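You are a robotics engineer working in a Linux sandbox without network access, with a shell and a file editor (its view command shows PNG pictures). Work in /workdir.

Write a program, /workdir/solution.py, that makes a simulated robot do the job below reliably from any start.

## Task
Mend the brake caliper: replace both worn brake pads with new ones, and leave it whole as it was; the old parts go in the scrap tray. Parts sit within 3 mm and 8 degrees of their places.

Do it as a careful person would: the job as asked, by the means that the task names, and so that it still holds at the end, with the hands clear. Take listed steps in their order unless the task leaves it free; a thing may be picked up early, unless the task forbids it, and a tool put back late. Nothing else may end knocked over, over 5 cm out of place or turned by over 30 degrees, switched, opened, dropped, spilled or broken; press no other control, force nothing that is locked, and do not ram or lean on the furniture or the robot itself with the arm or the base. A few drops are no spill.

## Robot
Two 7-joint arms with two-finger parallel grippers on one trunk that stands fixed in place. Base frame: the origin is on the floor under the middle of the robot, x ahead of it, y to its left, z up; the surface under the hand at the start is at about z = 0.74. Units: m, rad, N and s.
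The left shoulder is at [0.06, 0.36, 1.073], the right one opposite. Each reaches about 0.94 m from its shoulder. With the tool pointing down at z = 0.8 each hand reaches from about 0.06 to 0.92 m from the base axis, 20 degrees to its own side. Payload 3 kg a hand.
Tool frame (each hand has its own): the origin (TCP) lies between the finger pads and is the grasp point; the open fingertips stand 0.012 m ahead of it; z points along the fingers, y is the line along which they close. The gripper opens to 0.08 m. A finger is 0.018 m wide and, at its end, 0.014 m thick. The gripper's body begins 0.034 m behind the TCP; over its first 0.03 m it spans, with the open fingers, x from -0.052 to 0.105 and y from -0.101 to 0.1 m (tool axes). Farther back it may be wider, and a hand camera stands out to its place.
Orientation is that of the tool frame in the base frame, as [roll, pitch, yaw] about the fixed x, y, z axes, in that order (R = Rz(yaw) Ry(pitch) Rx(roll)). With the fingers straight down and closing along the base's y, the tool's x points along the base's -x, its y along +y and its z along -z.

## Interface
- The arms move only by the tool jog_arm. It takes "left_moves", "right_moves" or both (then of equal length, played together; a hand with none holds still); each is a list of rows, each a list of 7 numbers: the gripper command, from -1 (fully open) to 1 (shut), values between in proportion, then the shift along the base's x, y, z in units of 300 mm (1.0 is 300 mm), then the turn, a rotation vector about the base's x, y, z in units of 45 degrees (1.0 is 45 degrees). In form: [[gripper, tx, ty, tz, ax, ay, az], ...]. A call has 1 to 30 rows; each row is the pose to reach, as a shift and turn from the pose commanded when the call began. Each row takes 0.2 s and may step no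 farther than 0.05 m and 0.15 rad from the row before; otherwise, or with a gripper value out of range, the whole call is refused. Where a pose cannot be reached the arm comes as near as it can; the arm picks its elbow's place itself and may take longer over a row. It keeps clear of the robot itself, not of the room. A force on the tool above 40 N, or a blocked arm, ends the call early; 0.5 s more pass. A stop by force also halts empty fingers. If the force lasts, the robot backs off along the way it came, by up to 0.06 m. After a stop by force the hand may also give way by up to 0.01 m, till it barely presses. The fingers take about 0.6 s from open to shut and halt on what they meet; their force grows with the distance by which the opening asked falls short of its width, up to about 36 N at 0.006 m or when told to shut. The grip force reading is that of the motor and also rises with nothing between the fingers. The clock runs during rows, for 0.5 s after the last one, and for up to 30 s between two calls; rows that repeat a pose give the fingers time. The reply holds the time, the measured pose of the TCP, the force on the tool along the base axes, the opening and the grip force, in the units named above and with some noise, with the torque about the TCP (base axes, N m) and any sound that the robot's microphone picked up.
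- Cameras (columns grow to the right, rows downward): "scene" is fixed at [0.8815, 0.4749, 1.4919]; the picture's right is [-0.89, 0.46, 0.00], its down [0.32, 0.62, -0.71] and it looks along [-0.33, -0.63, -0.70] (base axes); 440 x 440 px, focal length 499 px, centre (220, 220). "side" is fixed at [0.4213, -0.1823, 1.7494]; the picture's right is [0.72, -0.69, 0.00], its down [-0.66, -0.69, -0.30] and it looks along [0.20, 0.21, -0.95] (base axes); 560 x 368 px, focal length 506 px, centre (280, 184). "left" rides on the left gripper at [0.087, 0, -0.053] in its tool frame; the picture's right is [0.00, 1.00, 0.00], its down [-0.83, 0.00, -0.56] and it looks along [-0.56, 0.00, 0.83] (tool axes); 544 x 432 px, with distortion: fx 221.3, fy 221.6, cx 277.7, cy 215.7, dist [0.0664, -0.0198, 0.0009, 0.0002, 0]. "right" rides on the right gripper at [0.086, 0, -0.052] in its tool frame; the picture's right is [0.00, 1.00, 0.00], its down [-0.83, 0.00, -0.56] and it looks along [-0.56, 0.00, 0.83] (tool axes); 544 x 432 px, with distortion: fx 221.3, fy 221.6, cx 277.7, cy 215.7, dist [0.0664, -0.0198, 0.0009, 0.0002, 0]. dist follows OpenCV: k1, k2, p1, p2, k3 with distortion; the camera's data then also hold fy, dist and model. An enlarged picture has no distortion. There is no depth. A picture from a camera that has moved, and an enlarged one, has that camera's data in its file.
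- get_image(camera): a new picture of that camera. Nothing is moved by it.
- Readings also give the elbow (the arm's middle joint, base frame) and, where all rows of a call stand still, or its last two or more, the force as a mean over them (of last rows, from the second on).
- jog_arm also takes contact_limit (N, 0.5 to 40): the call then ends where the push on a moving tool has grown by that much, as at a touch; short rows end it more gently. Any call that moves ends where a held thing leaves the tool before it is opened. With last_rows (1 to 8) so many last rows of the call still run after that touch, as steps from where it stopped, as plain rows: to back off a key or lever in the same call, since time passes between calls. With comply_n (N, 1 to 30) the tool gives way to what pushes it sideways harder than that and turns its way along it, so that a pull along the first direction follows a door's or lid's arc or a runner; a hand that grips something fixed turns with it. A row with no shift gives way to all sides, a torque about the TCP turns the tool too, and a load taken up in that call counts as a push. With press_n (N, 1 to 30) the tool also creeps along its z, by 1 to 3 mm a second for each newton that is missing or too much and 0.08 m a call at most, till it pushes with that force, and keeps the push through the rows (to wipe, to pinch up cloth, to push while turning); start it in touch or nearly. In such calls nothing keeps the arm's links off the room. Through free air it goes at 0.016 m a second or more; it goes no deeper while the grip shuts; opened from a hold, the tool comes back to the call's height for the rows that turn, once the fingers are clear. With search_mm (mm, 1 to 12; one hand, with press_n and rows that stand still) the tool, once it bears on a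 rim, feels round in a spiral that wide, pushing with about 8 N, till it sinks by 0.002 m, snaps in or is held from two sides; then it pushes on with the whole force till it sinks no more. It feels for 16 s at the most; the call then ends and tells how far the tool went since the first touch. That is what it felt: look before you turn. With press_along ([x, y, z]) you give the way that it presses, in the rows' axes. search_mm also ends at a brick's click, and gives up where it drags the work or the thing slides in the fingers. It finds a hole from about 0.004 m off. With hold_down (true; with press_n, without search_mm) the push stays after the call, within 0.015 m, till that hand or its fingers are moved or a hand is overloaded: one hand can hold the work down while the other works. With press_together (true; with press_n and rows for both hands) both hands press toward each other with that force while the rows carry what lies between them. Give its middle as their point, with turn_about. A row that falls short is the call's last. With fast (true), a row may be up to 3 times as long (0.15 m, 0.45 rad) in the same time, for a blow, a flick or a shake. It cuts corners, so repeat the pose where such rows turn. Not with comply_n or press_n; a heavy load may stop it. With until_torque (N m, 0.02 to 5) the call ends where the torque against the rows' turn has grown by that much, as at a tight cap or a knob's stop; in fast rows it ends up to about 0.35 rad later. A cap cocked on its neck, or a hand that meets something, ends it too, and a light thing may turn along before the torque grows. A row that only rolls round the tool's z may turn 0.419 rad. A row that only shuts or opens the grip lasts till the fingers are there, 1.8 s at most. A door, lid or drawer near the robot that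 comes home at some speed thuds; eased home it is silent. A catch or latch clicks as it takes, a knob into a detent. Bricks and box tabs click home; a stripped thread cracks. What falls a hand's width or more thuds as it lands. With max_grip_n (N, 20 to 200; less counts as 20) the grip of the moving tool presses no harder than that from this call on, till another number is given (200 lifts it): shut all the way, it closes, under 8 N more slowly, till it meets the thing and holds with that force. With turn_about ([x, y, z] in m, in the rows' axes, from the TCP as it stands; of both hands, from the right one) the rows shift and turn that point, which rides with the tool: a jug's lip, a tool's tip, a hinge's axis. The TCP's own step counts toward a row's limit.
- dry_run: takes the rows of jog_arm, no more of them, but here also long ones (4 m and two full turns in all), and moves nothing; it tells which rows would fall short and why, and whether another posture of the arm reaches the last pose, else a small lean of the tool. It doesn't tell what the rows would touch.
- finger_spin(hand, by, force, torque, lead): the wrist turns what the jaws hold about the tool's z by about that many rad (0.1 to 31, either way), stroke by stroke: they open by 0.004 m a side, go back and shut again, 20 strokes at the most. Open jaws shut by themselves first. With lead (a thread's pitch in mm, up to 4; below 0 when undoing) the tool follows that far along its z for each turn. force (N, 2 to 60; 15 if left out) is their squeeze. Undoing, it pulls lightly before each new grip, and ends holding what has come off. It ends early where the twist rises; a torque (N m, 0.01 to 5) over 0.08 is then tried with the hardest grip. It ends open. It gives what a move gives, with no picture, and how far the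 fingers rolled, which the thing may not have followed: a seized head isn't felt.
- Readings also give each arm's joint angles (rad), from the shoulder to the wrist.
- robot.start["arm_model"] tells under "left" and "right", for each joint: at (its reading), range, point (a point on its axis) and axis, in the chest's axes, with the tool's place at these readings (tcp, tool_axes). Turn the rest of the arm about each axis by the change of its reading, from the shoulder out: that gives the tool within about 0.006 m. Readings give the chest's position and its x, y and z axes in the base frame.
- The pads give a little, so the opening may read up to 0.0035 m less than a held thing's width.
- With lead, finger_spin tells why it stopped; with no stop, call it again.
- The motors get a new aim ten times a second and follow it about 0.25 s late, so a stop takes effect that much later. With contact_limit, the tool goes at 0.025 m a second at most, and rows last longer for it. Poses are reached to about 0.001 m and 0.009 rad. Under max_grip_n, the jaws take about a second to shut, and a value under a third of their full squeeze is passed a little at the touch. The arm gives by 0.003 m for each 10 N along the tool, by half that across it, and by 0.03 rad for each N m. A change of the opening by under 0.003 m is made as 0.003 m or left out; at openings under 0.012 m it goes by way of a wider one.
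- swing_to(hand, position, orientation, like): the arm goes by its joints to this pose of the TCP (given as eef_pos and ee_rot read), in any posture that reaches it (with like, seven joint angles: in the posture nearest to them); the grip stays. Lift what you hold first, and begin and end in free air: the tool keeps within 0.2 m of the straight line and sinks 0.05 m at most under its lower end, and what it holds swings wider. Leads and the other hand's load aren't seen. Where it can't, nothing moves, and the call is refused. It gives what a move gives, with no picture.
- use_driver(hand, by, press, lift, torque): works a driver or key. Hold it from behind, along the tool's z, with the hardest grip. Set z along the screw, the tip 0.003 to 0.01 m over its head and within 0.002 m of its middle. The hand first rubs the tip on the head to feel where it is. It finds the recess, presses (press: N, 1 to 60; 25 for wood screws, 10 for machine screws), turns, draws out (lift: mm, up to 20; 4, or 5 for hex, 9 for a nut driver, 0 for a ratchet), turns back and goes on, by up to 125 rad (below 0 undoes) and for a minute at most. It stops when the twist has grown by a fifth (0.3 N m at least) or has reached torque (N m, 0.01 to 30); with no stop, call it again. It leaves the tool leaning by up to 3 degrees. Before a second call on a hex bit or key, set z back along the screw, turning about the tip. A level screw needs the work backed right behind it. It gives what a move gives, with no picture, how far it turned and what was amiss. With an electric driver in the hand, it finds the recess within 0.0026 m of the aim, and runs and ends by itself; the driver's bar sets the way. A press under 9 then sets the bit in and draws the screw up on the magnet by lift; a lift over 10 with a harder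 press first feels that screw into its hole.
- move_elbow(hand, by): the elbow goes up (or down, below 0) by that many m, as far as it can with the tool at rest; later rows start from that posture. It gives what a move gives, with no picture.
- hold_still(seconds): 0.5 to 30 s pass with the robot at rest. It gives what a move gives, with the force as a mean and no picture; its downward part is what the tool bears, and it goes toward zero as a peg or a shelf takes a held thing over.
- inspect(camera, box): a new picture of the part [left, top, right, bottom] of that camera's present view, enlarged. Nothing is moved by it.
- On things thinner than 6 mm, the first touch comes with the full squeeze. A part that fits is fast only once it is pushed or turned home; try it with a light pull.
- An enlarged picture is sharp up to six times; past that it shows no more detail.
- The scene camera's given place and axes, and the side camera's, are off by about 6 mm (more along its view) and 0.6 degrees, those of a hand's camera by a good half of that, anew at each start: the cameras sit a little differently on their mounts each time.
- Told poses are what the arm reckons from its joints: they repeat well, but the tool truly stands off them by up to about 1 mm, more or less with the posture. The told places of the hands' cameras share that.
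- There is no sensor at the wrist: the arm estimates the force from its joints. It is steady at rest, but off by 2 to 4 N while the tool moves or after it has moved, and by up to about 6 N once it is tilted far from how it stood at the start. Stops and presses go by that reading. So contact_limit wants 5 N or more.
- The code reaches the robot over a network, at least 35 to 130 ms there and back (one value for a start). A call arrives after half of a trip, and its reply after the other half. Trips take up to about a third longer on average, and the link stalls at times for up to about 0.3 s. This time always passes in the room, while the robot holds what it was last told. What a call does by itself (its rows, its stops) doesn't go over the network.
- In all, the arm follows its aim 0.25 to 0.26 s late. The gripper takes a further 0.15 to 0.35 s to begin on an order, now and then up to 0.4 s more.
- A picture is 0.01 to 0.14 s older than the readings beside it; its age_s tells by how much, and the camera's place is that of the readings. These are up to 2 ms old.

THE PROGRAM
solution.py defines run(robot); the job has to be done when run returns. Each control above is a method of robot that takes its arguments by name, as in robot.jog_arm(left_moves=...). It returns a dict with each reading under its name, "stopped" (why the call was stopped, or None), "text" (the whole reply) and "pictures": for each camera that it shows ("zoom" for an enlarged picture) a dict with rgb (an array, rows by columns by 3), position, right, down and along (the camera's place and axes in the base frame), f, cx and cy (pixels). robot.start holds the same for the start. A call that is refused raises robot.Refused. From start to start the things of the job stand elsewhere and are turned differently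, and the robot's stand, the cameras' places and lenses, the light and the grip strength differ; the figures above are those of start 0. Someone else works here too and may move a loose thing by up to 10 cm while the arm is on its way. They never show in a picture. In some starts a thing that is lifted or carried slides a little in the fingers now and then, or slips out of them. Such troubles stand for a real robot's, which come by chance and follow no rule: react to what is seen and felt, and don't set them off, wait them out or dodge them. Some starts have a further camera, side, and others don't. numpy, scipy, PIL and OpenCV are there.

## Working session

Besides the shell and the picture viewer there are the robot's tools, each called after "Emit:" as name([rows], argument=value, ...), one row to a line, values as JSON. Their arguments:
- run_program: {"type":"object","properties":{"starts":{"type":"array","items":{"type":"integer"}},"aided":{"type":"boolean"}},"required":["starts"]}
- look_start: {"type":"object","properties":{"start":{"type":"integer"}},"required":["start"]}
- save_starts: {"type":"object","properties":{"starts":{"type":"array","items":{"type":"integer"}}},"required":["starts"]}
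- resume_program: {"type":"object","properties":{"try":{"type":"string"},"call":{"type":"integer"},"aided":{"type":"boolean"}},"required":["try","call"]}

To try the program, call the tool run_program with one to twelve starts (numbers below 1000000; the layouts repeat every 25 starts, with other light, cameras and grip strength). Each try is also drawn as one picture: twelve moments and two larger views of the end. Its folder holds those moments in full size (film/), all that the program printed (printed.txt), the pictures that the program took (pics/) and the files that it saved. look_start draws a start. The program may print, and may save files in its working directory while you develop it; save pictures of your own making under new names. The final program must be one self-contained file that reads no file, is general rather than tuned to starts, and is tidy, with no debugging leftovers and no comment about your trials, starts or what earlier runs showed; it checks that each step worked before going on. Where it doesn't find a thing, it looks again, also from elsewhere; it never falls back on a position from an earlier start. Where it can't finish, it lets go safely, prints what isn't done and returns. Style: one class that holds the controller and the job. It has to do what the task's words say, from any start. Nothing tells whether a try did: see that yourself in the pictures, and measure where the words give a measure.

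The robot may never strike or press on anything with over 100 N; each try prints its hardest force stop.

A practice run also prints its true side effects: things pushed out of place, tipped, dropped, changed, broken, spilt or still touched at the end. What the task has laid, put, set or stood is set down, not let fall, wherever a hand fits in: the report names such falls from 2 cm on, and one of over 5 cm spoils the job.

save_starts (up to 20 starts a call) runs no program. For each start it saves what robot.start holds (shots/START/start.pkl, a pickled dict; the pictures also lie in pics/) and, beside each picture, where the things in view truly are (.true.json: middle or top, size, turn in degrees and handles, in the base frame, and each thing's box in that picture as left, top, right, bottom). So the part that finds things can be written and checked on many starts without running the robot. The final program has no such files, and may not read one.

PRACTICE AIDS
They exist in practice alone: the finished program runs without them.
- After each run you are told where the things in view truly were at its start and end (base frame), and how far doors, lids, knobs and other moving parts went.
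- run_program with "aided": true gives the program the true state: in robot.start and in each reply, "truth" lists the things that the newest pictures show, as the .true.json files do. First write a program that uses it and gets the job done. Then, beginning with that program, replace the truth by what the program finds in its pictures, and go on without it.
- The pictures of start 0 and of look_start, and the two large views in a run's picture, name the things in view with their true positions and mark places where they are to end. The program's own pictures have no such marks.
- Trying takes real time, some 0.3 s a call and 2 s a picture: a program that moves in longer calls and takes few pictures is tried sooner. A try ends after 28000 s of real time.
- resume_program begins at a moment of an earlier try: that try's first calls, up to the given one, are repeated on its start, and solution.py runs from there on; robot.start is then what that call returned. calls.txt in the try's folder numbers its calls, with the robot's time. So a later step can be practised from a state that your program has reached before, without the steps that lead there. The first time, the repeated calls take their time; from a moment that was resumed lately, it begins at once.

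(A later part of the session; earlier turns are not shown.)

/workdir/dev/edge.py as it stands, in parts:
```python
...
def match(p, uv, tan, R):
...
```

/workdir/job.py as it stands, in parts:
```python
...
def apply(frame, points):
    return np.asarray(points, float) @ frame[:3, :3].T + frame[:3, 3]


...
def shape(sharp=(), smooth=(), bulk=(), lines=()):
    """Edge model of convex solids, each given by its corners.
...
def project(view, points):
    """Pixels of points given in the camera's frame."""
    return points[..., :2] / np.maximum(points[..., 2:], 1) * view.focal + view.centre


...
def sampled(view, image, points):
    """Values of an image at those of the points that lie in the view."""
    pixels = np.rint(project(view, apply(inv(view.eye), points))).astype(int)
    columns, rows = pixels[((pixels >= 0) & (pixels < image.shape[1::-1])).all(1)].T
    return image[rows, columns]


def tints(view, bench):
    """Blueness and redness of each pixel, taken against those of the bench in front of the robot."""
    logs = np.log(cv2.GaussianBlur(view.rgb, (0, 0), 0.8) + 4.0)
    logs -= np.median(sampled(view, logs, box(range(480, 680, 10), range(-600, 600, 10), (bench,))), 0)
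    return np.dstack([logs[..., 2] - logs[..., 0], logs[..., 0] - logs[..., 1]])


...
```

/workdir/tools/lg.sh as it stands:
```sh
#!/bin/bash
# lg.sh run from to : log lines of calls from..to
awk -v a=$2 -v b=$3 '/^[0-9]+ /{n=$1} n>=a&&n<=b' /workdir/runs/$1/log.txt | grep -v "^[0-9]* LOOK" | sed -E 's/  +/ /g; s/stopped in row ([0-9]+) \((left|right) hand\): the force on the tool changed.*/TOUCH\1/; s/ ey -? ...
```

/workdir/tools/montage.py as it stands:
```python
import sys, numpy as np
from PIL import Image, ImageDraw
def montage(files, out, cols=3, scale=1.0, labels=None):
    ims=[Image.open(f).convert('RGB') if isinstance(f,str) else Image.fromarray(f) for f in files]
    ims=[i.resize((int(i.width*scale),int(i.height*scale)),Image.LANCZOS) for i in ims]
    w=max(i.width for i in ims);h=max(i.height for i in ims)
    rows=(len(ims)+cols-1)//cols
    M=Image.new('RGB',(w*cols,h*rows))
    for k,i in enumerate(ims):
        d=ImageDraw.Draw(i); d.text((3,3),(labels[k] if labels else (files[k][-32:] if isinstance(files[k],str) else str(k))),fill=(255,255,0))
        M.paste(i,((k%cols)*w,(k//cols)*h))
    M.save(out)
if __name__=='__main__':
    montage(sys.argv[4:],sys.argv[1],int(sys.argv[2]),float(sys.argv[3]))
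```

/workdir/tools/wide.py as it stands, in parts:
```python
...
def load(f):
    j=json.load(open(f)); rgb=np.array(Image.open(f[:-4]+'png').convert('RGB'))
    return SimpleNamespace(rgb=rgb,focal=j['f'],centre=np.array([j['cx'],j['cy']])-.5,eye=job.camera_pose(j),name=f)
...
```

```bash
cd /workdir; tools/lg.sh 043_start232 135 300 200 | grep -v "fit v.* recognise" | grep -v "approach\|stand_by" | awk '!/fit v/ || $5>0.4' | head -150
```

```text
137 attempt/find/travel/glide r t 147.9 [ 490. -159.5 929.5 -0. 0. 0.1] F [-0.5 0.4 -0.4] w 30.0 g 0 
 T worn brake pad (0.539, -0.229, 0.742) 161.0 90
141 attempt/find/examine/travel/glide r t 179.4 [ 564.9 -225.8 854.3 0.1 0.2 0.2] F [0.1 0.5 0.1] w 60.0 g 0 
142 attempt/find/examine/travel/glide r t 180.9 [ 564.7 -225.9 828.3 -0. 0.1 0.1] F [-1.3 -0.9 0.3] w 60.0 g 0 
 fit v16 best_within WORN_PAD 0.49 [ 536.2 -237.8 743.3 -33.3 89.7 -142.7] d [ 0. 0.4 -0.4 -0. -0.3 -0.2]
 fit v16 best_within WORN_PAD 0.49 [ 536.3 -237.8 743. 32.2 89.9 -77.2] d [ 0. 0.6 -0.7 0.2 -0.2 -0.1]
145 attempt/grasp/travel/glide r t 190.5 [ 564.7 -225.9 854. -0. 0.1 0.1] F [ 0.5 0.6 -1.2] w 60.0 g 0 
146 attempt/grasp/travel/glide r t 192.0 [ 552.1 -227.4 853.3 -0.1 0.1 37.7] F [-0.1 0.6 -1.3] w 60.0 g 0 
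147 attempt/grasp/travel/glide r t 193.8 [ 540.4 -228.2 853.7 -0. -0.1 75.1] F [ 0.2 -0.8 -0.7] w 60.0 g 0 
148 attempt/grasp/travel/glide r t 196.8 [ 539.8 -228.8 792.3 -0. -0.1 74.9] F [-0.1 1.2 0. ] w 60.0 g 0 
PRINT near worn pad: the hand falls short of its aim
151 recover/let_go/open_to r t 199.6 [ 540.7 -228.7 778.5 -1.1 -0. 74.9] F [-3.5 -2.7 12.8] w 59.8 g 0 
152 recover/let_go r t 200.5 [ 539.1 -228.1 803.2 0. 0.1 75.2] F [ 0.5 -0.8 -0.4] w 60.0 g 0 
154 attempt/find/examine/travel/glide r t 201.7 [ 539.3 -228.3 848.2 0. 0.1 75.2] F [-0.1 -1.5 0.3] w 60.0 g 0 
155 attempt/find/examine/travel/glide r t 203.3 [ 551.7 -227.7 848.2 0.8 0. 37.6] F [ 0. -1.3 0.8] w 60.0 g 0 
156 attempt/find/examine/travel/glide r t 204.8 [ 564.7 -226. 848.2 1.4 0.1 0. ] F [ 0.7 -0.8 0.6] w 60.0 g 0 
157 attempt/find/examine/travel/glide r t 206.4 [ 564.4 -225.9 822.6 1.4 0.2 0.2] F [ 0. -1.4 1.6] w 60.0 g 0 
 T scrap tray (0.646, -0.174, 0.754) -90.0 0
 fit v17 best_within WORN_PAD 0.52 [ 536.1 -237.9 743.1 -48.1 89.7 -157.4] d [ 0.1 0. -0.2 -0. 0.1 0. ]
 fit v17 best_within WORN_PAD 0.52 [ 536.4 -238.1 742.3 174. 88.9 65.2] d [ 0.2 0.2 -0.7 0.3 1.4 0.6]
160 attempt/grasp/travel/glide r t 216.2 [ 564.3 -226.2 847.3 1.4 0.1 0.2] F [ 1.4 -0.9 0. ] w 60.0 g 0 
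161 attempt/grasp/travel/glide r t 217.9 [ 552.4 -227.2 848.1 1.3 0.1 37.7] F [-0.1 -1.9 1.1] w 60.0 g 0 
162 attempt/grasp/travel/glide r t 219.6 [ 539.7 -228. 848.3 1.2 0.2 75.1] F [ 1.2 0. -0.2] w 60.0 g 0 
163 attempt/grasp/travel/glide r t 222.7 [ 539.4 -228.1 787. 1.2 0.1 75.3] F [ 0.1 -0.5 0.9] w 60.0 g 0 
PRINT near worn pad: the hand falls short of its aim
166 recover/let_go/open_to r t 225.5 [ 541. -227.9 778.3 -0.9 -0.3 75.3] F [-5.7 0.5 22.4] w 59.4 g 0 
167 recover/let_go r t 226.4 [ 538.3 -229.3 797.1 1.1 0.1 75.2] F [ 0. -0.8 -0.6] w 60.0 g 0 
169 attempt/find/examine/travel/glide r t 227.8 [ 538.3 -228.9 843.3 1.1 0.1 75.2] F [-0.3 -0.7 0.3] w 60.0 g 0 
170 attempt/find/examine/travel/glide r t 229.5 [ 551.3 -228.3 843.6 1.7 0.1 37.4] F [-0.2 0.1 -1.4] w 60.0 g 0 
171 attempt/find/examine/travel/glide r t 231.3 [ 562.8 -227.9 843.3 1.9 0.3 -0.4] F [-0.2 -0.2 -0.1] w 60.0 g 0 
172 attempt/find/examine/travel/glide r t 232.8 [ 562.9 -227.3 817.9 1.9 0.3 -0.2] F [-1. 1.7 -0.3] w 60.0 g 0 
 T scrap tray (0.647, -0.175, 0.754) -90.0 0
 fit v18 best_within WORN_PAD 0.51 [ 535.8 -237.6 742.9 -112. 89.9 138.6] d [-0.1 -0.4 -0.1 0.1 0.2 0. ]
 fit v18 best_within WORN_PAD 0.51 [ 535.9 -237.7 742.8 157.7 89.9 48.3] d [-0.1 -0.4 -0.3 0.3 0.3 0.1]
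175 attempt/grasp/travel/glide r t 241.7 [ 563. -228.3 843. 1.9 0.2 -0.2] F [-0.5 -0.9 0.1] w 60.0 g 0 
176 attempt/grasp/travel/glide r t 243.3 [ 550.4 -228.7 843.5 2. 0.5 37.2] F [ 0.1 0.9 -0.2] w 60.0 g 0 
177 attempt/grasp/travel/glide r t 244.8 [ 537.7 -229.6 843.1 1.9 0.6 75. ] F [-0.7 -1.2 0.2] w 60.0 g 0 
178 attempt/grasp/travel/glide r t 247.9 [ 537.6 -229.4 781.6 1.9 0.6 74.8] F [ 0.1 -0.5 0.8] w 60.0 g 0 
PRINT near worn pad: the hand falls short of its aim
180 recover/let_go/open_to r t 249.9 [ 537.8 -229.8 767.7 1.9 0.6 74.8] F [ 0.2 0.1 -1.4] w 60.0 g 0 
181 recover/let_go r t 250.9 [ 538.7 -229.6 797.8 1.9 0.5 74.8] F [0.2 1.1 0.1] w 60.0 g 0 
183 attempt/find/examine/travel/glide r t 252.3 [ 538.2 -229.5 853.7 1.9 0.5 74.8] F [ 1.4 -0.3 -1.2] w 60.0 g 0 
184 attempt/find/examine/travel/glide r t 253.8 [ 551.5 -227.5 853.8 0.8 0.4 37.2] F [ 0.4 -0.4 -1.4] w 60.0 g 0 
185 attempt/find/examine/travel/glide r t 255.4 [ 564.1 -225.5 854. 0.1 0. 0.1] F [-0.4 -0.4 0.8] w 60.0 g 0 
186 attempt/find/examine/travel/glide r t 256.9 [ 564.2 -226.3 827.8 0.1 -0.1 0.1] F [ 0.2 -1.1 0.4] w 60.0 g 0 
 T scrap tray (0.648, -0.175, 0.754) -90.0 0
 fit v19 best_within WORN_PAD 0.47 [ 536.1 -237.6 742.9 78.9 89.9 -30.5] d [-0.1 0.3 0. 0.1 -0. -0. ]
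 fit v19 best_within WORN_PAD 0.47 [ 536.2 -237.6 742.9 85.5 89.9 -23.9] d [-0.1 0.3 -0. 0.2 -0. -0. ]
189 attempt/grasp/travel/glide r t 266.3 [ 564.6 -225.7 853.4 0.1 -0.1 0.1] F [-0.7 -0.3 -2. ] w 60.0 g 0 
190 attempt/grasp/travel/glide r t 267.8 [ 552.5 -227.7 854. -0. 0. 37.4] F [ 0.5 1. -0.1] w 60.0 g 0 
191 attempt/grasp/travel/glide r t 269.3 [ 540.1 -228.4 853.7 -0.2 -0. 75.3] F [-0.2 0.1 0.3] w 60.0 g 0 
192 attempt/grasp/travel/glide r t 272.4 [ 539.3 -228.3 792. -0.1 0. 75. ] F [ 0. -0.2 -0.3] w 60.0 g 0 
PRINT near worn pad: the hand falls short of its aim
195 recover/let_go/open_to r t 275.2 [ 540.5 -228.6 778.6 -0.6 -0.3 74.9] F [-4. -2.2 13.5] w 59.6 g 0 
196 recover/let_go r t 276.1 [ 539.6 -228.6 803.3 0.5 -0.1 75.2] F [-2.2 -0.3 1. ] w 60.0 g 0 
198 attempt/find/examine/travel/glide r t 277.3 [ 539.2 -228.5 848.1 0.6 -0.1 75.2] F [ 1.2 -0.4 0.3] w 60.0 g 0 
199 attempt/find/examine/travel/glide r t 278.9 [ 551.8 -227.5 848.2 0.7 -0.1 37.4] F [-2.4 -0.5 0.3] w 60.0 g 0 
200 attempt/find/examine/travel/glide r t 280.4 [ 564. -225.5 848.2 1.2 0.4 0.3] F [-1.8 -0.5 0.6] w 60.0 g 0 
201 attempt/find/examine/travel/glide r t 282.0 [ 564.6 -226. 822.7 1.2 0.4 0.3] F [0.9 0.1 0.9] w 60.0 g 0 
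 T scrap tray (0.648, -0.174, 0.754) -89.0 0
 fit v20 best_within WORN_PAD 0.49 [ 536. -237.9 742.6 178.4 89.3 69.4] d [ 0.3 -0.1 -0.2 -0. 0.7 0.4]
 fit v20 best_within WORN_PAD 0.49 [ 536.1 -237.9 742.4 170.9 89.1 62. ] d [ 0.3 -0. -0.4 0.1 0.9 0.5]
204 attempt/grasp/travel/glide r t 291.9 [ 564.7 -226.3 848.6 1.2 0.4 0.3] F [ 0.3 0.3 -1.4] w 60.0 g 0 
205 attempt/grasp/travel/glide r t 293.5 [ 552.3 -227.6 848.6 1. 0.3 38. ] F [0. 0.3 0. ] w 60.0 g 0 
206 attempt/grasp/travel/glide r t 295.2 [ 539.3 -227.9 848.7 0.9 0.4 75.5] F [ 1.6 -0.8 0.8] w 60.0 g 0 
207 attempt/grasp/travel/glide r t 298.2 [ 538.9 -228.4 786.7 0.9 0.4 75.3] F [-0.2 1.2 -0.7] w 60.0 g 0 
PRINT near worn pad: the hand falls short of its aim
210 recover/let_go/open_to r t 301.1 [ 539.6 -228.7 772.8 0.5 0.2 75.3] F [ 0.4 -0.4 -1. ] w 60.0 g 0 
211 recover/let_go r t 302.2 [ 539.6 -228.9 802.6 0.5 0.1 75.3] F [ 0.8 0.4 -1.2] w 60.0 g 0 
213 attempt/find/examine/travel/glide r t 303.4 [ 539.4 -229.2 853. 0.6 0.1 75.3] F [ 1.7 -1.8 -1. ] w 60.0 g 0 
214 attempt/find/examine/travel/glide r t 305.1 [ 552.1 -227.5 853.6 0.3 0.3 37.2] F [-0.1 -0.2 0.6] w 60.0 g 0 
215 attempt/find/examine/travel/glide r t 306.9 [ 564.6 -226.2 853.6 -0.1 -0.2 -0.6] F [-0.7 -1.3 -0.7] w 60.0 g 0 
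216 attempt/find/examine/travel/glide r t 308.4 [ 564.3 -226.1 827.7 -0.1 -0.2 -0.3] F [-0.1 0.9 -0.2] w 60.0 g 0 
 T scrap tray (0.649, -0.174, 0.754) -89.0 0
 fit v21 best_within WORN_PAD 0.49 [ 535.9 -237.8 743. 0.5 90. -108.9] d [-0. -0.1 0.3 -0. -0.7 -0.4]
 fit v21 best_within WORN_PAD 0.49 [ 535.9 -237.9 743.1 -145.2 89.7 105.5] d [ 0.1 -0.1 0.4 -0.2 -0.5 -0.3]
219 attempt/grasp/travel/glide r t 317.3 [ 564.2 -226.6 853.6 -0.1 -0.2 -0.4] F [-1.2 -1.3 -0.8] w 60.0 g 0 
220 attempt/grasp/travel/glide r t 319.0 [ 551.6 -227.2 853.3 -0.2 -0.1 37.4] F [ 0.2 1.2 -0.9] w 60.0 g 0 
221 attempt/grasp/travel/glide r t 320.6 [ 539.1 -228.7 853.1 0.2 -0. 74.8] F [ 0.1 -0.9 0.6] w 60.0 g 0 
222 attempt/grasp/travel/glide r t 323.6 [ 539.3 -228.3 791.7 0.2 0. 74.6] F [-1.4 0.9 -0.2] w 60.0 g 0 
226 attempt/grasp r t 327.2 [ 539.9 -229.7 762.1 -0.3 -0.1 74.9] F [-0.6 -0.9 1.9] w 60.0 g 0 TOUCH4
PRINT near worn pad: the fingers met something above the near worn pad
227 recover/let_go/open_to r t 328.5 [ 539.6 -228.8 762.2 -0.2 -0.1 74.9] F [ 0. -0.5 -0.1] w 60.0 g 0 
228 recover/let_go r t 329.4 [ 539.5 -228.6 792.5 -0.2 -0.1 75. ] F [ 0.3 -0.5 -1.8] w 60.0 g 0 
230 attempt/find/examine/travel/glide r t 330.8 [ 539.3 -229. 853.9 -0.2 -0.1 74.9] F [ 0.5 -0.7 0.5] w 60.0 g 0 
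231 attempt/find/examine/travel/glide r t 332.4 [ 552.8 -227.4 853. 0.2 0.1 37.4] F [-0.4 -1.4 -0.3] w 60.0 g 0 
232 attempt/find/examine/travel/glide r t 334.0 [ 565.1 -225.3 853.9 0.3 0. -0.1] F [-0.8 -1.3 -2.2] w 60.0 g 0 
233 attempt/find/examine/travel/glide r t 335.6 [ 565.4 -225.4 827.9 0.3 0. 0.1] F [-1.1 -0.7 0.6] w 60.0 g 0 
 fit v22 best_within WORN_PAD 0.45 [ 536.1 -237.7 742.9 159.2 90. 49.9] d [-0.2 0.1 -0.1 0. 0.1 0.1]
 fit v22 best_within WORN_PAD 0.44 [ 536.1 -237.7 742.9 129.9 89.9 20.6] d [-0.2 0.1 -0.2 0.1 0.1 0.1]
236 attempt/grasp/travel/glide r t 344.4 [ 565.4 -226.1 854.2 0.3 0. 0.1] F [ 0.5 -0.3 0. ] w 60.0 g 0 
237 attempt/grasp/travel/glide r t 346.2 [ 552.8 -226.7 853.4 0.2 0.1 37.7] F [ 1.3 0.5 -1.4] w 60.0 g 0 
238 attempt/grasp/travel/glide r t 347.9 [ 539.5 -227.2 853.6 -0. 0.2 75. ] F [-0.8 -0.6 -1. ] w 60.0 g 0 
239 attempt/grasp/travel/glide r t 350.9 [ 539.9 -227.6 792.2 -0. 0.1 74.8] F [-0.2 1. -0.5] w 60.0 g 0 
243 attempt/grasp r t 354.6 [ 540.5 -228.3 762.2 -0.2 0.1 75.3] F [-3.2 -0.1 1.2] w 60.0 g 0 TOUCH5
PRINT near worn pad: the fingers met something above the near worn pad
244 recover/let_go/open_to r t 356.0 [ 539.5 -228.8 761.9 0. -0.2 75. ] F [-1.6 -0.2 0.5] w 60.0 g 0 
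245 recover/let_go r t 356.9 [ 539.1 -228.4 791.5 0. -0.2 75. ] F [-0.2 0.5 0.6] w 60.0 g 0 
247 attempt/find/examine/travel/glide r t 358.3 [ 539.6 -228.6 853.8 0. -0.2 75. ] F [ 2. -2.4 -0.1] w 60.0 g 0 
248 attempt/find/examine/travel/glide r t 360.0 [ 551.3 -228. 853. 0.2 -0.2 37.2] F [ 0.5 1.4 -1.3] w 60.0 g 0 
249 attempt/find/examine/travel/glide r t 361.8 [ 563.9 -227. 853.4 0.3 -0.1 -0.4] F [-0.7 -0.9 -1.4] w 60.0 g 0 
250 attempt/find/examine/travel/glide r t 363.4 [ 564.1 -227.3 827. 0.3 -0.1 -0.1] F [-0.1 0.1 -0.3] w 60.0 g 0 
 T scrap tray (0.65, -0.174, 0.754) -89.0 0
 fit v23 best_within WORN_PAD 0.49 [ 536.1 -237.9 742.7 176.1 89.6 66.9] d [ 0.2 0.1 -0.1 0. 0.4 0.2]
 fit v23 best_within WORN_PAD 0.49 [ 536.2 -237.9 742.5 171.9 89.2 62.9] d [ 0.2 0.1 -0.3 0.1 0.7 0.3]
253 attempt/grasp/travel/glide r t 372.5 [ 564. -226.4 853.4 0.3 -0.1 -0.1] F [ 1. -0.3 -1.6] w 60.0 g 0 
254 attempt/grasp/travel/glide r t 374.0 [ 551. -228.3 852.9 0.2 -0.1 37.5] F [ 0.4 -1. 0. ] w 60.0 g 0 
255 attempt/grasp/travel/glide r t 375.8 [ 538.2 -229.3 853.1 0.4 -0.3 74.7] F [-0.2 0.2 0.3] w 60.0 g 0 
256 attempt/grasp/travel/glide r t 378.8 [ 538.6 -229. 792.2 0.4 -0.3 74.7] F [ 0.5 -0.2 2. ] w 60.0 g 0 
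260 attempt/grasp r t 382.6 [ 539.1 -228.1 759.1 0.1 0.1 75.2] F [ 0. -0.6 -0.7] w 60.0 g 0 TOUCH5
261 attempt/grasp r t 386.3 [ 539.2 -228. 759. 0.1 0.1 75.2] F [ 0.2 -0.5 -0.7] w 0.0 g 18 
262 attempt/grasp r t 387.3 [ 539.2 -228. 759.1 0.1 0.1 75.2] F [ 0.2 -0.5 -0.8] w 0.0 g 18 
PRINT near worn pad: the fingers missed the near worn pad
263 recover/let_go/open_to r t 389.0 [ 539.2 -228. 759.1 0.1 0.1 75.2] F [ 0.2 -0.6 -0.8] w 30.0 g 0 
264 recover/let_go r t 390.2 [ 539.2 -228.6 788.8 0.1 0.1 75.2] F [-0.5 -0.2 -1.5] w 30.0 g 0 
266 attempt/find/examine/travel/glide r t 391.5 [ 539.7 -228.2 853.3 0.2 0.1 75.2] F [ 2.1 -0.4 -0.4] w 60.0 g 0 
267 attempt/find/examine/travel/glide r t 393.3 [ 551.8 -227.7 853.6 0.1 0. 37.5] F [-0.8 -1.2 1.2] w 60.0 g 0 
268 attempt/find/examine/travel/glide r t 395.1 [ 565.2 -226.5 853.9 -0.2 -0.1 -0.3] F [-0.1 0.1 -0.5] w 60.0 g 0 
269 attempt/find/examine/travel/glide r t 396.7 [ 564.8 -226.7 828. -0.2 -0.1 -0.2] F [-0.4 -0.3 0.5] w 60.0 g 0 
 T scrap tray (0.651, -0.173, 0.754) -88.0 0
 fit v24 best_within WORN_PAD 0.48 [ 536. -238. 742.9 104.8 89.9 -4.6] d [ 0.1 -0. 0.2 0.1 -0.4 -0.2]
 fit v24 best_within WORN_PAD 0.48 [ 536. -238. 743. 61.5 89.9 -48. ] d [ 0.1 -0.1 0.2 0.1 -0.5 -0.3]
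272 attempt/grasp/travel/glide r t 406.2 [ 565.3 -227. 853.6 -0.2 -0.1 -0.3] F [-0.3 -0.8 -0.2] w 60.0 g 0 
273 attempt/grasp/travel/glide r t 407.8 [ 552.7 -228.2 854. 0.1 -0.3 37.5] F [ 1.1 -1.7 0.2] w 60.0 g 0 
274 attempt/grasp/travel/glide r t 409.5 [ 539.9 -229.3 853.9 -0.2 -0.2 74.8] F [-0.8 -0.4 -0.2] w 60.0 g 0 
275 attempt/grasp/travel/glide r t 412.5 [ 540. -229.7 793. -0.2 -0.2 74.8] F [ 0.2 -0.8 0.2] w 60.0 g 0 
279 attempt/grasp r t 416.3 [ 539.3 -229.4 752.7 -0.1 -0.1 75.1] F [-1.4 1. 2.9] w 59.8 g 0 
280 attempt/grasp r t 418.1 [ 539.4 -229.9 752.3 -0. 0.1 75. ] F [ 2.5 -0.2 0.3] w 43.2 g 16 stopped in row 1 (right hand): the force on the tool passed its limit at 40 N (the readings are from after 
PRINT near worn pad: stopped in row 1 (right hand): the force on the tool passed its limit at 40 N (the readings are from after the stop); the commanded pose is now the measured one
281 recover/let_go/open_to r t 419.3 [ 539.2 -230. 752.4 -0. 0.1 75. ] F [ 0.9 -0.9 1. ] w 48.2 g 0 stopped in row 3 (right hand): the force on the tool passed its limit at 40 N (the readings are from
PRINT near worn pad: stopped in row 3 (right hand): the force on the tool passed its limit at 40 N (the readings are from after the stop); the commanded pose is now the measured one
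282 recover/let_go/open_to r t 420.6 [ 539.2 -229.9 752.4 -0. 0.1 75. ] F [ 0.9 -1.1 0.9] w 48.2 g 0 
283 recover/let_go r t 421.6 [ 539.4 -230. 782.3 -0. 0.1 75.1] F [ 0.8 -1. -1.5] w 48.2 g 0 
285 attempt/find/examine/travel/glide r t 422.9 [ 539.4 -230. 853.7 -0. 0. 75. ] F [0.3 0.6 0.7] w 60.2 g 0 
286 attempt/find/examine/travel/glide r t 424.5 [ 551.8 -228.1 853.3 0.2 0.1 37.5] F [ 0.1 0.4 -0.9] w 60.2 g 0 
287 attempt/find/examine/travel/glide r t 426.0 [ 565.3 -226.8 853.7 0.3 0.1 0. ] F [ 0.4 -1.5 0.1] w 60.2 g 0 
288 attempt/find/examine/travel/glide r t 427.6 [ 565.1 -226.8 828.1 0.2 0. 0.3] F [ 0.4 -0.5 -0.7] w 60.2 g 0 
 T worn brake pad (0.54, -0.229, 0.742) 166.0 90
 T scrap tray (0.653, -0.173, 0.754) -88.0 0
 fit v25 best_within WORN_PAD 0.51 [ 537. -238.6 742.8 -74. 90. -178.4] d [ 0.3 0.1 -0.1 -0.2 -0. 5. ]
 fit v25 best_within WORN_PAD 0.51 [ 537. -238.7 742.6 -169.5 89.2 86.3] d [ 0.4 0.1 -0.2 -0.3 0.7 5.3]
291 attempt/grasp/travel/glide r t 437.1 [ 565. -227.1 853.4 0.2 0. 0.3] F [ 0. 0.2 -1.3] w 57.2 g 0 
292 attempt/grasp/travel/glide r t 438.6 [ 552.3 -228. 853.6 0.1 0.1 37.8] F [-0.8 -0.5 -0.8] w 57.2 g 0 
293 attempt/grasp/travel/glide r t 440.4 [ 539.3 -229.1 853.6 0. 0.2 75. ] F [ 0.9 -0.2 1. ] w 57.2 g 0 
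294 attempt/grasp/travel/glide r t 443.4 [ 538.8 -229.8 792.4 0. 0.2 74.8] F [ 0.1 0.1 -0.7] w 57.2 g 0 
298 attempt/grasp r t 447.5 [ 539.3 -229.6 752.3 -0.1 -0.2 74.9] F [-1.2 -0.9 0.5] w 57.2 g 0 TOUCH5
299 attempt/grasp r t 449.3 [ 539.2 -229.6 752.4 -0.1 -0.2 74.9] F [-1.2 -0.3 -0.8] w 43.2 g 17 
300 attempt/grasp r t 450.2 [ 539.2 -229.6 752.4 -0.1 -0.2 74.9] F [-1.2 -0.4 -0.8] w 43.2 g 17 
```

```bash
cd /workdir; tools/lg.sh 043_start229 535 560 200 | awk '!/fit v/ || $5>0.3' | head -50; cat tools/sv.py; grep -m3 "move_elbow\|elbow" runs/043_start229/calls.txt | cut -c1-300
```

```text
535 attempt/fit_cover/slide_in/line_up/travel/glide r t 700.5 [605.4 -60.2 861.8 -0.2 -0.2 -0.2] F [-2.7 0.3 1.1] w 71.7 g 0 
536 attempt/fit_cover/slide_in/line_up/travel/glide r t 701.9 [605.4 -60.1 861.8 -0.2 -0.2 -0.2] F [-2.6 0.2 1. ] w 0.0 g 25 
SLIP dust cover
PRINT dust cover: left the tool (emulated)
537 recover/let_go/open_to r t 704.4 [605.4 -60.1 861.8 -0.2 -0.2 -0.2] F [-2.7 0.3 1.3] w 79.6 g 0 
538 recover/let_go r t 705.6 [605.6 -60.2 891.3 -0.2 -0.3 -0.3] F [-0.8 1. -0.6] w 79.6 g 0 
539 attempt/use/stand_by/travel/glide l t 706.4 [ 450.4 280.9 1040.2 0.1 0.2 -0. ] F [ 0. 1.9 -0.4] w 29.6 g 0 
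540 attempt/use/stand_by/travel/glide/mind_elbow l t 707.2 [ 450.4 280.9 1040.2 0.1 0.2 -0. ] F [-0.1 1.9 -0.4] w 29.6 g 0 left hand out of reach, approached as far as the arm can: row 1
542 attempt/find/examine/travel/glide r t 708.5 [605.4 -59.4 877.1 0.1 0.2 -0.2] F [-3. 1.9 2.2] w 79.6 g 0 
 T dust cover (0.414, -0.096, 0.758) -72.0 180
545 attempt/find/travel/glide r t 713.6 [605.7 -58.9 929.9 0.2 0. -0.2] F [-1.5 0.2 -0.8] w 79.6 g 0 
546 attempt/find/travel/glide r t 714.6 [564.7 -59.7 929.7 0.2 -0.1 -0.2] F [-2.2 -0.4 -1.4] w 79.6 g 0 
 fit v54 recognise COVER 0.51 [ 699.8 53.5 779.2 153.2 -22.7 -118. ] d [ 2.8 -7.1 5.2 1.8 22.7 17. ]
 fit v54 recognise COVER 0.50 [ 702. 54.3 776.7 153.1 -21.3 -114.5] d [ 0. -9.8 2.6 1.9 21.3 -9.5]
 fit v54 recognise COVER 0.49 [ 703.9 41.5 776.7 -152.2 -23.8 134.5] d [18. -2.8 2.9 -2.8 23.8 -0.5]
 fit v55 recognise COVER 0.38 [456.3 -82.1 780.5 0.7 -83.3 11. ] d [-16.1 -1. 0.4 0.1 6.7 -3.3]
 fit v55 recognise COVER 0.53 [448.8 -68.4 781. 5.3 -84.6 23.3] d [-12.3 17.3 0.5 0.5 5.4 -16.4]
 fit v55 recognise COVER 0.32 [ 430.7 -75. 784.2 -176.6 83.7 -159. ] d [-3.2 12.2 0. -0.4 6.3 2.5]
 fit v55 recognise COVER 0.31 [422.8 -84.4 789.4 75.1 86.3 114.3] d [-7. 17.6 7.5 3.6 -1. -5.8]
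551 attempt/find/examine/travel/glide r t 776.5 [426.8 -80.4 854.4 0.7 -13. 28.4] F [-1.8 2.4 -0.1] w 79.6 g 0 
552 attempt/find/examine/travel/glide r t 777.6 [427.5 -80.8 841.1 0.7 -12.8 28.4] F [-0.3 1.1 0.2] w 79.6 g 0 
555 attempt/find/travel/glide r t 783.2 [426.9 -80.5 929.9 0.8 -12.8 28.5] F [-2.2 0.5 -1.6] w 79.6 g 0 
556 attempt/find/travel/glide r t 784.9 [494.9 31.2 929.7 0. -0.2 -0.2] F [-2.7 1.3 -0.6] w 79.6 g 0 
 fit v57 recognise COVER 0.35 [ 701.2 37.8 777.9 -177.1 -23.5 142.9] d [ 8.4 6.2 4. -2.9 23.5 7.9]
 fit v57 recognise COVER 0.34 [702.8 39.3 777.3 178.6 -22.7 149.5] d [ 12. 3.5 3.2 1.4 22.7 -15.5]
 fit v57 recognise COVER 0.34 [ 700.3 48.6 779.6 178.1 -22.7 -138.5] d [ 8.2 -6.1 5.5 1.9 22.7 -3.5]
 fit v57 recognise COVER 0.54 [ 702.8 41.9 767.4 154.9 -24.1 -129.8] d [ 6.4 -8. -6.7 0.1 24.1 5.2]
 fit v57 recognise COVER 0.55 [ 691.8 27. 777.8 151.3 -22.2 -120.9] d [-16.2 -3.1 3.9 3.7 22.2 -15.9]
 fit v57 recognise COVER 0.47 [ 693.2 27.6 778.6 -154.6 -10. 106.5] d [14.8 -1.4 3.4 -0.4 10. 1.5]
 fit v57 recognise COVER 0.55 [ 693.6 30.6 774.9 -151.4 -17.2 122.1] d [ 10. -8.1 0.6 -3.6 17.2 -12.9]
 fit v57 recognise COVER 0.43 [ 700.5 26. 773.6 -160.5 -24. 151.4] d [ 13.6 -15.8 -1.1 5.5 24. -13.6]
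560 attempt/find/examine/travel/glide r t 816.9 [706.3 26.6 854.6 0.2 -0.1 -0.1] F [-3.4 1.7 1. ] w 41.8 g 0 
"""sv.py COLS SCALE run:v1,v2 ... -> /tmp/a.png with the best fit of each body overlaid"""
import sys; sys.path[:0]=['/workdir/tools']
import pickle, glob, numpy as np, cv2
from montage import montage
cols,scale=int(sys.argv[1]),float(sys.argv[2]); ims=[]; lab=[]
for a in sys.argv[3:]:
    r,ids=a.split(':'); D=pickle.load(open(f'/workdir/runs/{r}/fits.pkl','rb'))
    for i in ids.split(','):
        raw=i.endswith('r'); i=int(i.rstrip('r'))%len(D['views']); v=D['views'][i]; im=((v['rgb']/255.)**.75*255).astype(np.uint8).copy(); best={}
        for f in D['fits']:
            if f['k']==i and f['score']>best.get(f['name'],{'score':-9})['score']: best[f['name']]=f
        for f,c in zip(best.values(),[(0,255,0),(255,0,255),(0,255,255),(255,255,0)]):
            if not raw:
                for x,y in f['px']: cv2.circle(im,(int(x*16),int(y*16)),14,c,-1,cv2.LINE_AA,4)
        ims.append(im); lab.append(f"{r} v{i} c{v['call']} "+' '.join(f"{f['by']} {n} {f['score']:.2f}" for n,f in best.items()))
montage(ims,'/tmp/a.png',cols,scale,lab)
4 8.1 s move_elbow
6 9.8 s move_elbow
25 29.2 s move_elbow
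```

```bash
cd /workdir; python3 tools/sv.py 3 0.75 043_start229:53r,54,55,56r,57,58
```

```text
(no output)
```

View /tmp/a.png

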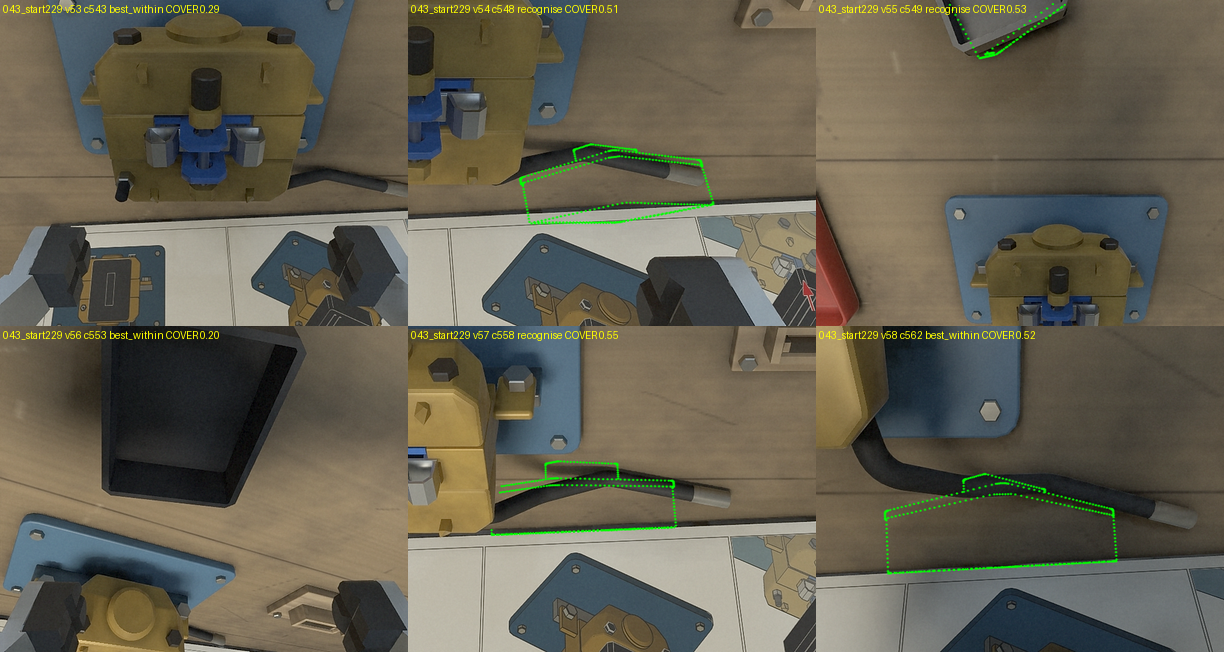

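```bash
cd /workdir; ls runs/043_start229/pics | sed -n '100,112p'; ls runs/043_start229/pics | wc -l; cat runs/043_start229/pics/$(ls runs/043_start229/pics | grep json | sed -n 60p); ls runs | sed 's/_.*//' | uniq -c | tail -25; du -sh runs; grep -h "out of reach" runs/043_start229/printed.txt | head -2; sed -n 1,12p runs/043_start229/calls.txt
```

```text
337_zoom.png
346_zoom.json
346_zoom.png
370_zoom.json
370_zoom.png
374_zoom.json
374_zoom.png
375_zoom.json
375_zoom.png
376_zoom.json
376_zoom.png
382_zoom.json
382_zoom.png
186
{"position": [0.3331, -0.0091, 0.9842], "right": [-0.0003, 1.0, 0.0044], "down": [0.8286, -0.0022, 0.5599], "along": [0.5599, 0.0038, -0.8286], "f": 1155.4, "cx": 307.7, "cy": -93.5, "age_s": 0.115}      1 019
      1 020
      8 021
     10 022
      6 023
      2 024
      6 025
      6 026
      8 027
      1 028
      4 029
      3 030
      1 031
      4 032
      6 033
      1 034
      6 035
      6 036
      6 037
     12 038
      1 039
      4 040
     12 041
      6 042
      8 043
9.4G	runs
1 0.1 s inspect
2 0.2 s inspect
3 7.3 s jog_arm
4 8.1 s move_elbow
5 8.9 s jog_arm
6 9.8 s move_elbow
7 9.8 s dry_run
8 12.0 s jog_arm
9 13.9 s jog_arm
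10 14.0 s inspect
11 15.8 s jog_arm
12 15.8 s inspect
```

```bash
cd /workdir; cat > /tmp/col.py <<'EOF'
import sys; sys.path[:0]=['/workdir']
import pickle, glob, json, re, numpy as np, cv2, job as J
from numpy.linalg import inv, norm
from types import SimpleNamespace as NS
from PIL import Image
NAME={'COVER':('dust cover',(0,0,18)),'PIN':('pad pin',(18,0,0)),'SPRING':('pad spring',(0,0,6.5)),'WORN_PAD':('worn brake pad',(0,0,-10)),'NEW_PAD':('new brake pad',(0,0,-10)),'RACKED_PAD':('new brake pad',(0,0,-10))}
rows=[]
for r in sorted(glob.glob('runs/03[0-9]_*')+glob.glob('runs/04*_*')+glob.glob('runs/02[1-7]_*')):
    try: D=pickle.load(open(r+'/fits.pkl','rb'))
    except Exception: continue
    whole=[int(l.split()[0]) for l in open(r+'/log.txt') if re.match(r'\d+ LOOK .*scan/look$',l.strip())]
    by={}
    for f in D['fits']:
        if f['by']=='recognise' and f['name'] in NAME and f['score']>.38: by.setdefault(f['k'],[]).append(f)
    for k,fs in by.items():
        v=D['views'][k]
        if v['truth'] is None: continue
        n=max([w for w in whole if w<v['call']],default=None)
        try:
            j=json.load(open(f'{r}/pics/{n:03d}_zoom.json')); rgb=np.array(Image.open(f'{r}/pics/{n:03d}_zoom.png').convert('RGB'))
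        except Exception as e: continue
        W=NS(rgb=rgb,focal=j['f'],centre=np.array([j['cx'],j['cy']])-.5,eye=v['eye'])
        T=J.tints(W,740.)
        Z=NS(rgb=v['rgb'],focal=v['focal'],centre=v['centre'],eye=v['eye'])
        f=max(fs,key=lambda f:f['score']); name,mid=NAME[f['name']]; body=getattr(J,f['name'])
        m=J.apply(f['F'],mid); d=min([norm(np.array(t['centre'])*1000-m) for t in v['truth'] if t['name']==name and 'centre' in t],default=999)
        P=body.points; P=J.apply(f['F'],P*.7+P.mean(0)*.3)
        t=J.sampled(W,T,P)
        px=J.project(Z,J.apply(inv(Z.eye)@f['F'],body.points)); inside=((px>0)&(px<Z.rgb.shape[1::-1])).all(1).mean()
        if len(t)==0: continue
        rows.append((f['name'],d,f['score'],inside,np.median(norm(t,axis=1)),(norm(t,axis=1)>.13).mean(),(norm(t,axis=1)>.2).mean(),np.median(t,0),r[5:],k))
pickle.dump(rows,open('/tmp/col.pkl','wb'))
np.set_printoptions(precision=2,suppress=True,linewidth=200)
for nm in NAME:
    for lab,sel in (('true',lambda d:d<8),('near',lambda d:8<=d<50),('false',lambda d:d>=50)):
        R=[x for x in rows if x[0]==nm and sel(x[1])]
        if R: print(nm,lab,len(R),'score',np.percentile([x[2] for x in R],[0,50,100]),'med',np.percentile([x[4] for x in R],[0,10,50,90,100]),'in',np.percentile([x[3] for x in R],[0,10,50]))
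EOF
timeout 560 python3 /tmp/col.py
```

```text
COVER true 6 score [0.4  0.66 0.71] med [0.05 0.05 0.15 0.28 0.31] in [1. 1. 1.]
COVER near 3 score [0.38 0.41 0.58] med [0.03 0.07 0.26 0.91 1.08] in [1. 1. 1.]
COVER false 63 score [0.38 0.46 0.64] med [0.03 0.05 0.36 0.98 1.58] in [0.72 0.88 1.  ]
PIN true 2 score [0.51 0.54 0.57] med [0.04 0.15 0.61 1.07 1.18] in [1. 1. 1.]
PIN false 6 score [0.39 0.43 0.55] med [nan nan nan nan nan] in [1. 1. 1.]
SPRING true 1 score [0.65 0.65 0.65] med [0.39 0.39 0.39 0.39 0.39] in [1. 1. 1.]
SPRING false 7 score [0.39 0.47 0.61] med [nan nan nan nan nan] in [1. 1. 1.]
WORN_PAD true 7 score [0.52 0.6  0.64] med [nan nan nan nan nan] in [1. 1. 1.]
WORN_PAD near 1 score [0.41 0.41 0.41] med [0.08 0.08 0.08 0.08 0.08] in [1. 1. 1.]
WORN_PAD false 3 score [0.46 0.48 0.48] med [0.04 0.05 0.09 0.42 0.5 ] in [1. 1. 1.]
NEW_PAD true 8 score [0.4  0.75 0.89] med [0.03 0.05 0.22 0.82 0.94] in [1. 1. 1.]
NEW_PAD false 3 score [0.47 0.48 0.53] med [0.04 0.07 0.19 0.57 0.67] in [1. 1. 1.]
RACKED_PAD true 10 score [0.53 0.58 0.64] med [nan nan nan nan nan] in [1. 1. 1.]
numpy/_core/fromnumeric.py:3860: RuntimeWarning: Mean of empty slice.
  return _methods._mean(a, axis=axis, dtype=dtype,
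numpy/_core/_methods.py:136: RuntimeWarning: invalid value encountered in divide
  ret = um.true_divide(
```

```bash
cd /workdir; grep LOOK runs/043_start229/log.txt | awk '$1>330 && $1<385'; ls runs/043_start229/pics | grep png | tr '\n' ' ' | cut -c1-1500
```

```text
331 LOOK find/examine/locate/look
335 LOOK find/scan/look
336 LOOK find/scan/recognise/look
337 LOOK find/scan/recognise/look
342 LOOK find/examine/locate/look
355 LOOK find/examine/locate/look
371 LOOK find/examine/locate/look
000_left.png 000_right.png 000_scene.png 000_side.png 001_zoom.png 002_zoom.png 012_zoom.png 014_zoom.png 016_zoom.png 019_zoom.png 021_zoom.png 023_zoom.png 027_zoom.png 033_zoom.png 050_zoom.png 057_zoom.png 064_zoom.png 083_zoom.png 090_zoom.png 097_zoom.png 117_zoom.png 124_zoom.png 131_zoom.png 155_zoom.png 156_zoom.png 161_zoom.png 162_zoom.png 179_zoom.png 185_zoom.png 192_zoom.png 209_zoom.png 210_zoom.png 226_zoom.png 232_zoom.png 239_zoom.png 241_zoom.png 243_zoom.png 245_zoom.png 247_zoom.png 249_zoom.png 254_zoom.png 255_zoom.png 264_zoom.png 283_zoom.png 296_zoom.png 301_zoom.png 302_zoom.png 307_zoom.png 324_zoom.png 337_zoom.png 346_zoom.png 370_zoom.png 374_zoom.png 375_zoom.png 376_zoom.png 382_zoom.png 396_zoom.png 413_zoom.png 440_zoom.png 441_zoom.png 442_zoom.png 445_zoom.png 446_zoom.png 452_zoom.png 474_zoom.png 480_zoom.png 491_zoom.png 508_zoom.png 523_zoom.png 531_zoom.png 546_zoom.png 564_zoom.png 570_zoom.png 593_zoom.png 597_zoom.png 598_zoom.png 599_zoom.png 604_zoom.png 609_zoom.png 610_zoom.png 614_zoom.png 638_zoom.png 663_zoom.png 685_zoom.png 708_zoom.png 729_zoom.png 751_zoom.png 772_zoom.png 794_zoom.png 813_zoom.png 832_zoom.png 852_zoom.png 871_zoom.png 
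```

```bash
cd /workdir; python3 - <<'EOF'
s=open('/tmp/col.py').read()
s=s.replace("    by={}\n","""    looks=[int(l.split()[0]) for l in open(r+'/log.txt') if re.match(r'\\d+ LOOK',l)]
    files=sorted(glob.glob(r+'/pics/*_zoom.png'),key=lambda p:int(p.split('/')[-1].split('_')[0]))
    if len(files)!=len(looks): print('skip',r,len(files),len(looks)); continue
    file=dict(zip(looks,files)); TT=[]; c=0
    for l in open(r+'/log.txt'):
        if re.match(r'\\d+ ',l): c=int(l.split()[0])
        mm=re.match(r'\\s+T (.*) \\((.*)\\)',l)
        if mm: TT.append((c,mm[1],np.array(eval(mm[2]))*1000))
    by={}
""")
s=s.replace("json.load(open(f'{r}/pics/{n:03d}_zoom.json'))","json.load(open(file[n][:-3]+'json'))").replace("f'{r}/pics/{n:03d}_zoom.png'","file[n]")
s=s.replace("default=999)\n","default=999)\n        d=min([d]+[norm(p-m) for c,nn,p in TT if nn==name and abs(c-v['call'])<14])\n")
open('/tmp/col.py','w').write(s)
EOF
timeout 560 python3 /tmp/col.py 2>&1 | grep -v Warn
```

```text
COVER true 57 score [0.4  0.67 0.81] med [0.27 0.35 0.42 0.52 0.56] in [0.5 1.  1. ]
COVER near 11 score [0.38 0.67 0.79] med [0.34 0.38 0.46 0.57 0.58] in [0.22 0.53 0.98]
COVER false 279 score [0.38 0.45 0.74] med [0.05 0.1  0.53 1.18 1.24] in [0.43 0.82 1.  ]
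PIN true 11 score [0.51 0.59 0.66] med [0.17 0.27 0.32 0.49 0.55] in [1. 1. 1.]
PIN false 44 score [0.39 0.43 0.66] med [0.07 0.1  0.44 1.09 1.59] in [1. 1. 1.]
SPRING true 36 score [0.52 0.63 0.86] med [0.1  0.2  0.37 0.49 0.59] in [1. 1. 1.]
SPRING near 1 score [0.55 0.55 0.55] med [0.23 0.23 0.23 0.23 0.23] in [1. 1. 1.]
SPRING false 44 score [0.38 0.46 0.64] med [0.01 0.1  0.56 1.05 1.1 ] in [0.6 1.  1. ]
WORN_PAD true 23 score [0.44 0.6  0.69] med [0.08 0.11 0.22 0.3  0.39] in [1. 1. 1.]
WORN_PAD near 3 score [0.4  0.41 0.51] med [0.03 0.03 0.06 0.83 1.02] in [1. 1. 1.]
WORN_PAD false 18 score [0.39 0.46 0.62] med [0.08 0.11 0.45 1.11 1.34] in [0.88 1.   1.  ]
NEW_PAD true 45 score [0.4  0.76 0.89] med [0.49 1.2  1.5  1.66 1.76] in [0.7 1.  1. ]
NEW_PAD near 1 score [0.44 0.44 0.44] med [0.55 0.55 0.55 0.55 0.55] in [1. 1. 1.]
NEW_PAD false 6 score [0.38 0.5  0.53] med [1.04 1.06 1.11 1.13 1.15] in [1. 1. 1.]
RACKED_PAD true 102 score [0.49 0.6  0.68] med [1.09 1.26 1.46 1.64 1.79] in [1. 1. 1.]
RACKED_PAD near 1 score [0.45 0.45 0.45] med [0.74 0.74 0.74 0.74 0.74] in [1. 1. 1.]
```

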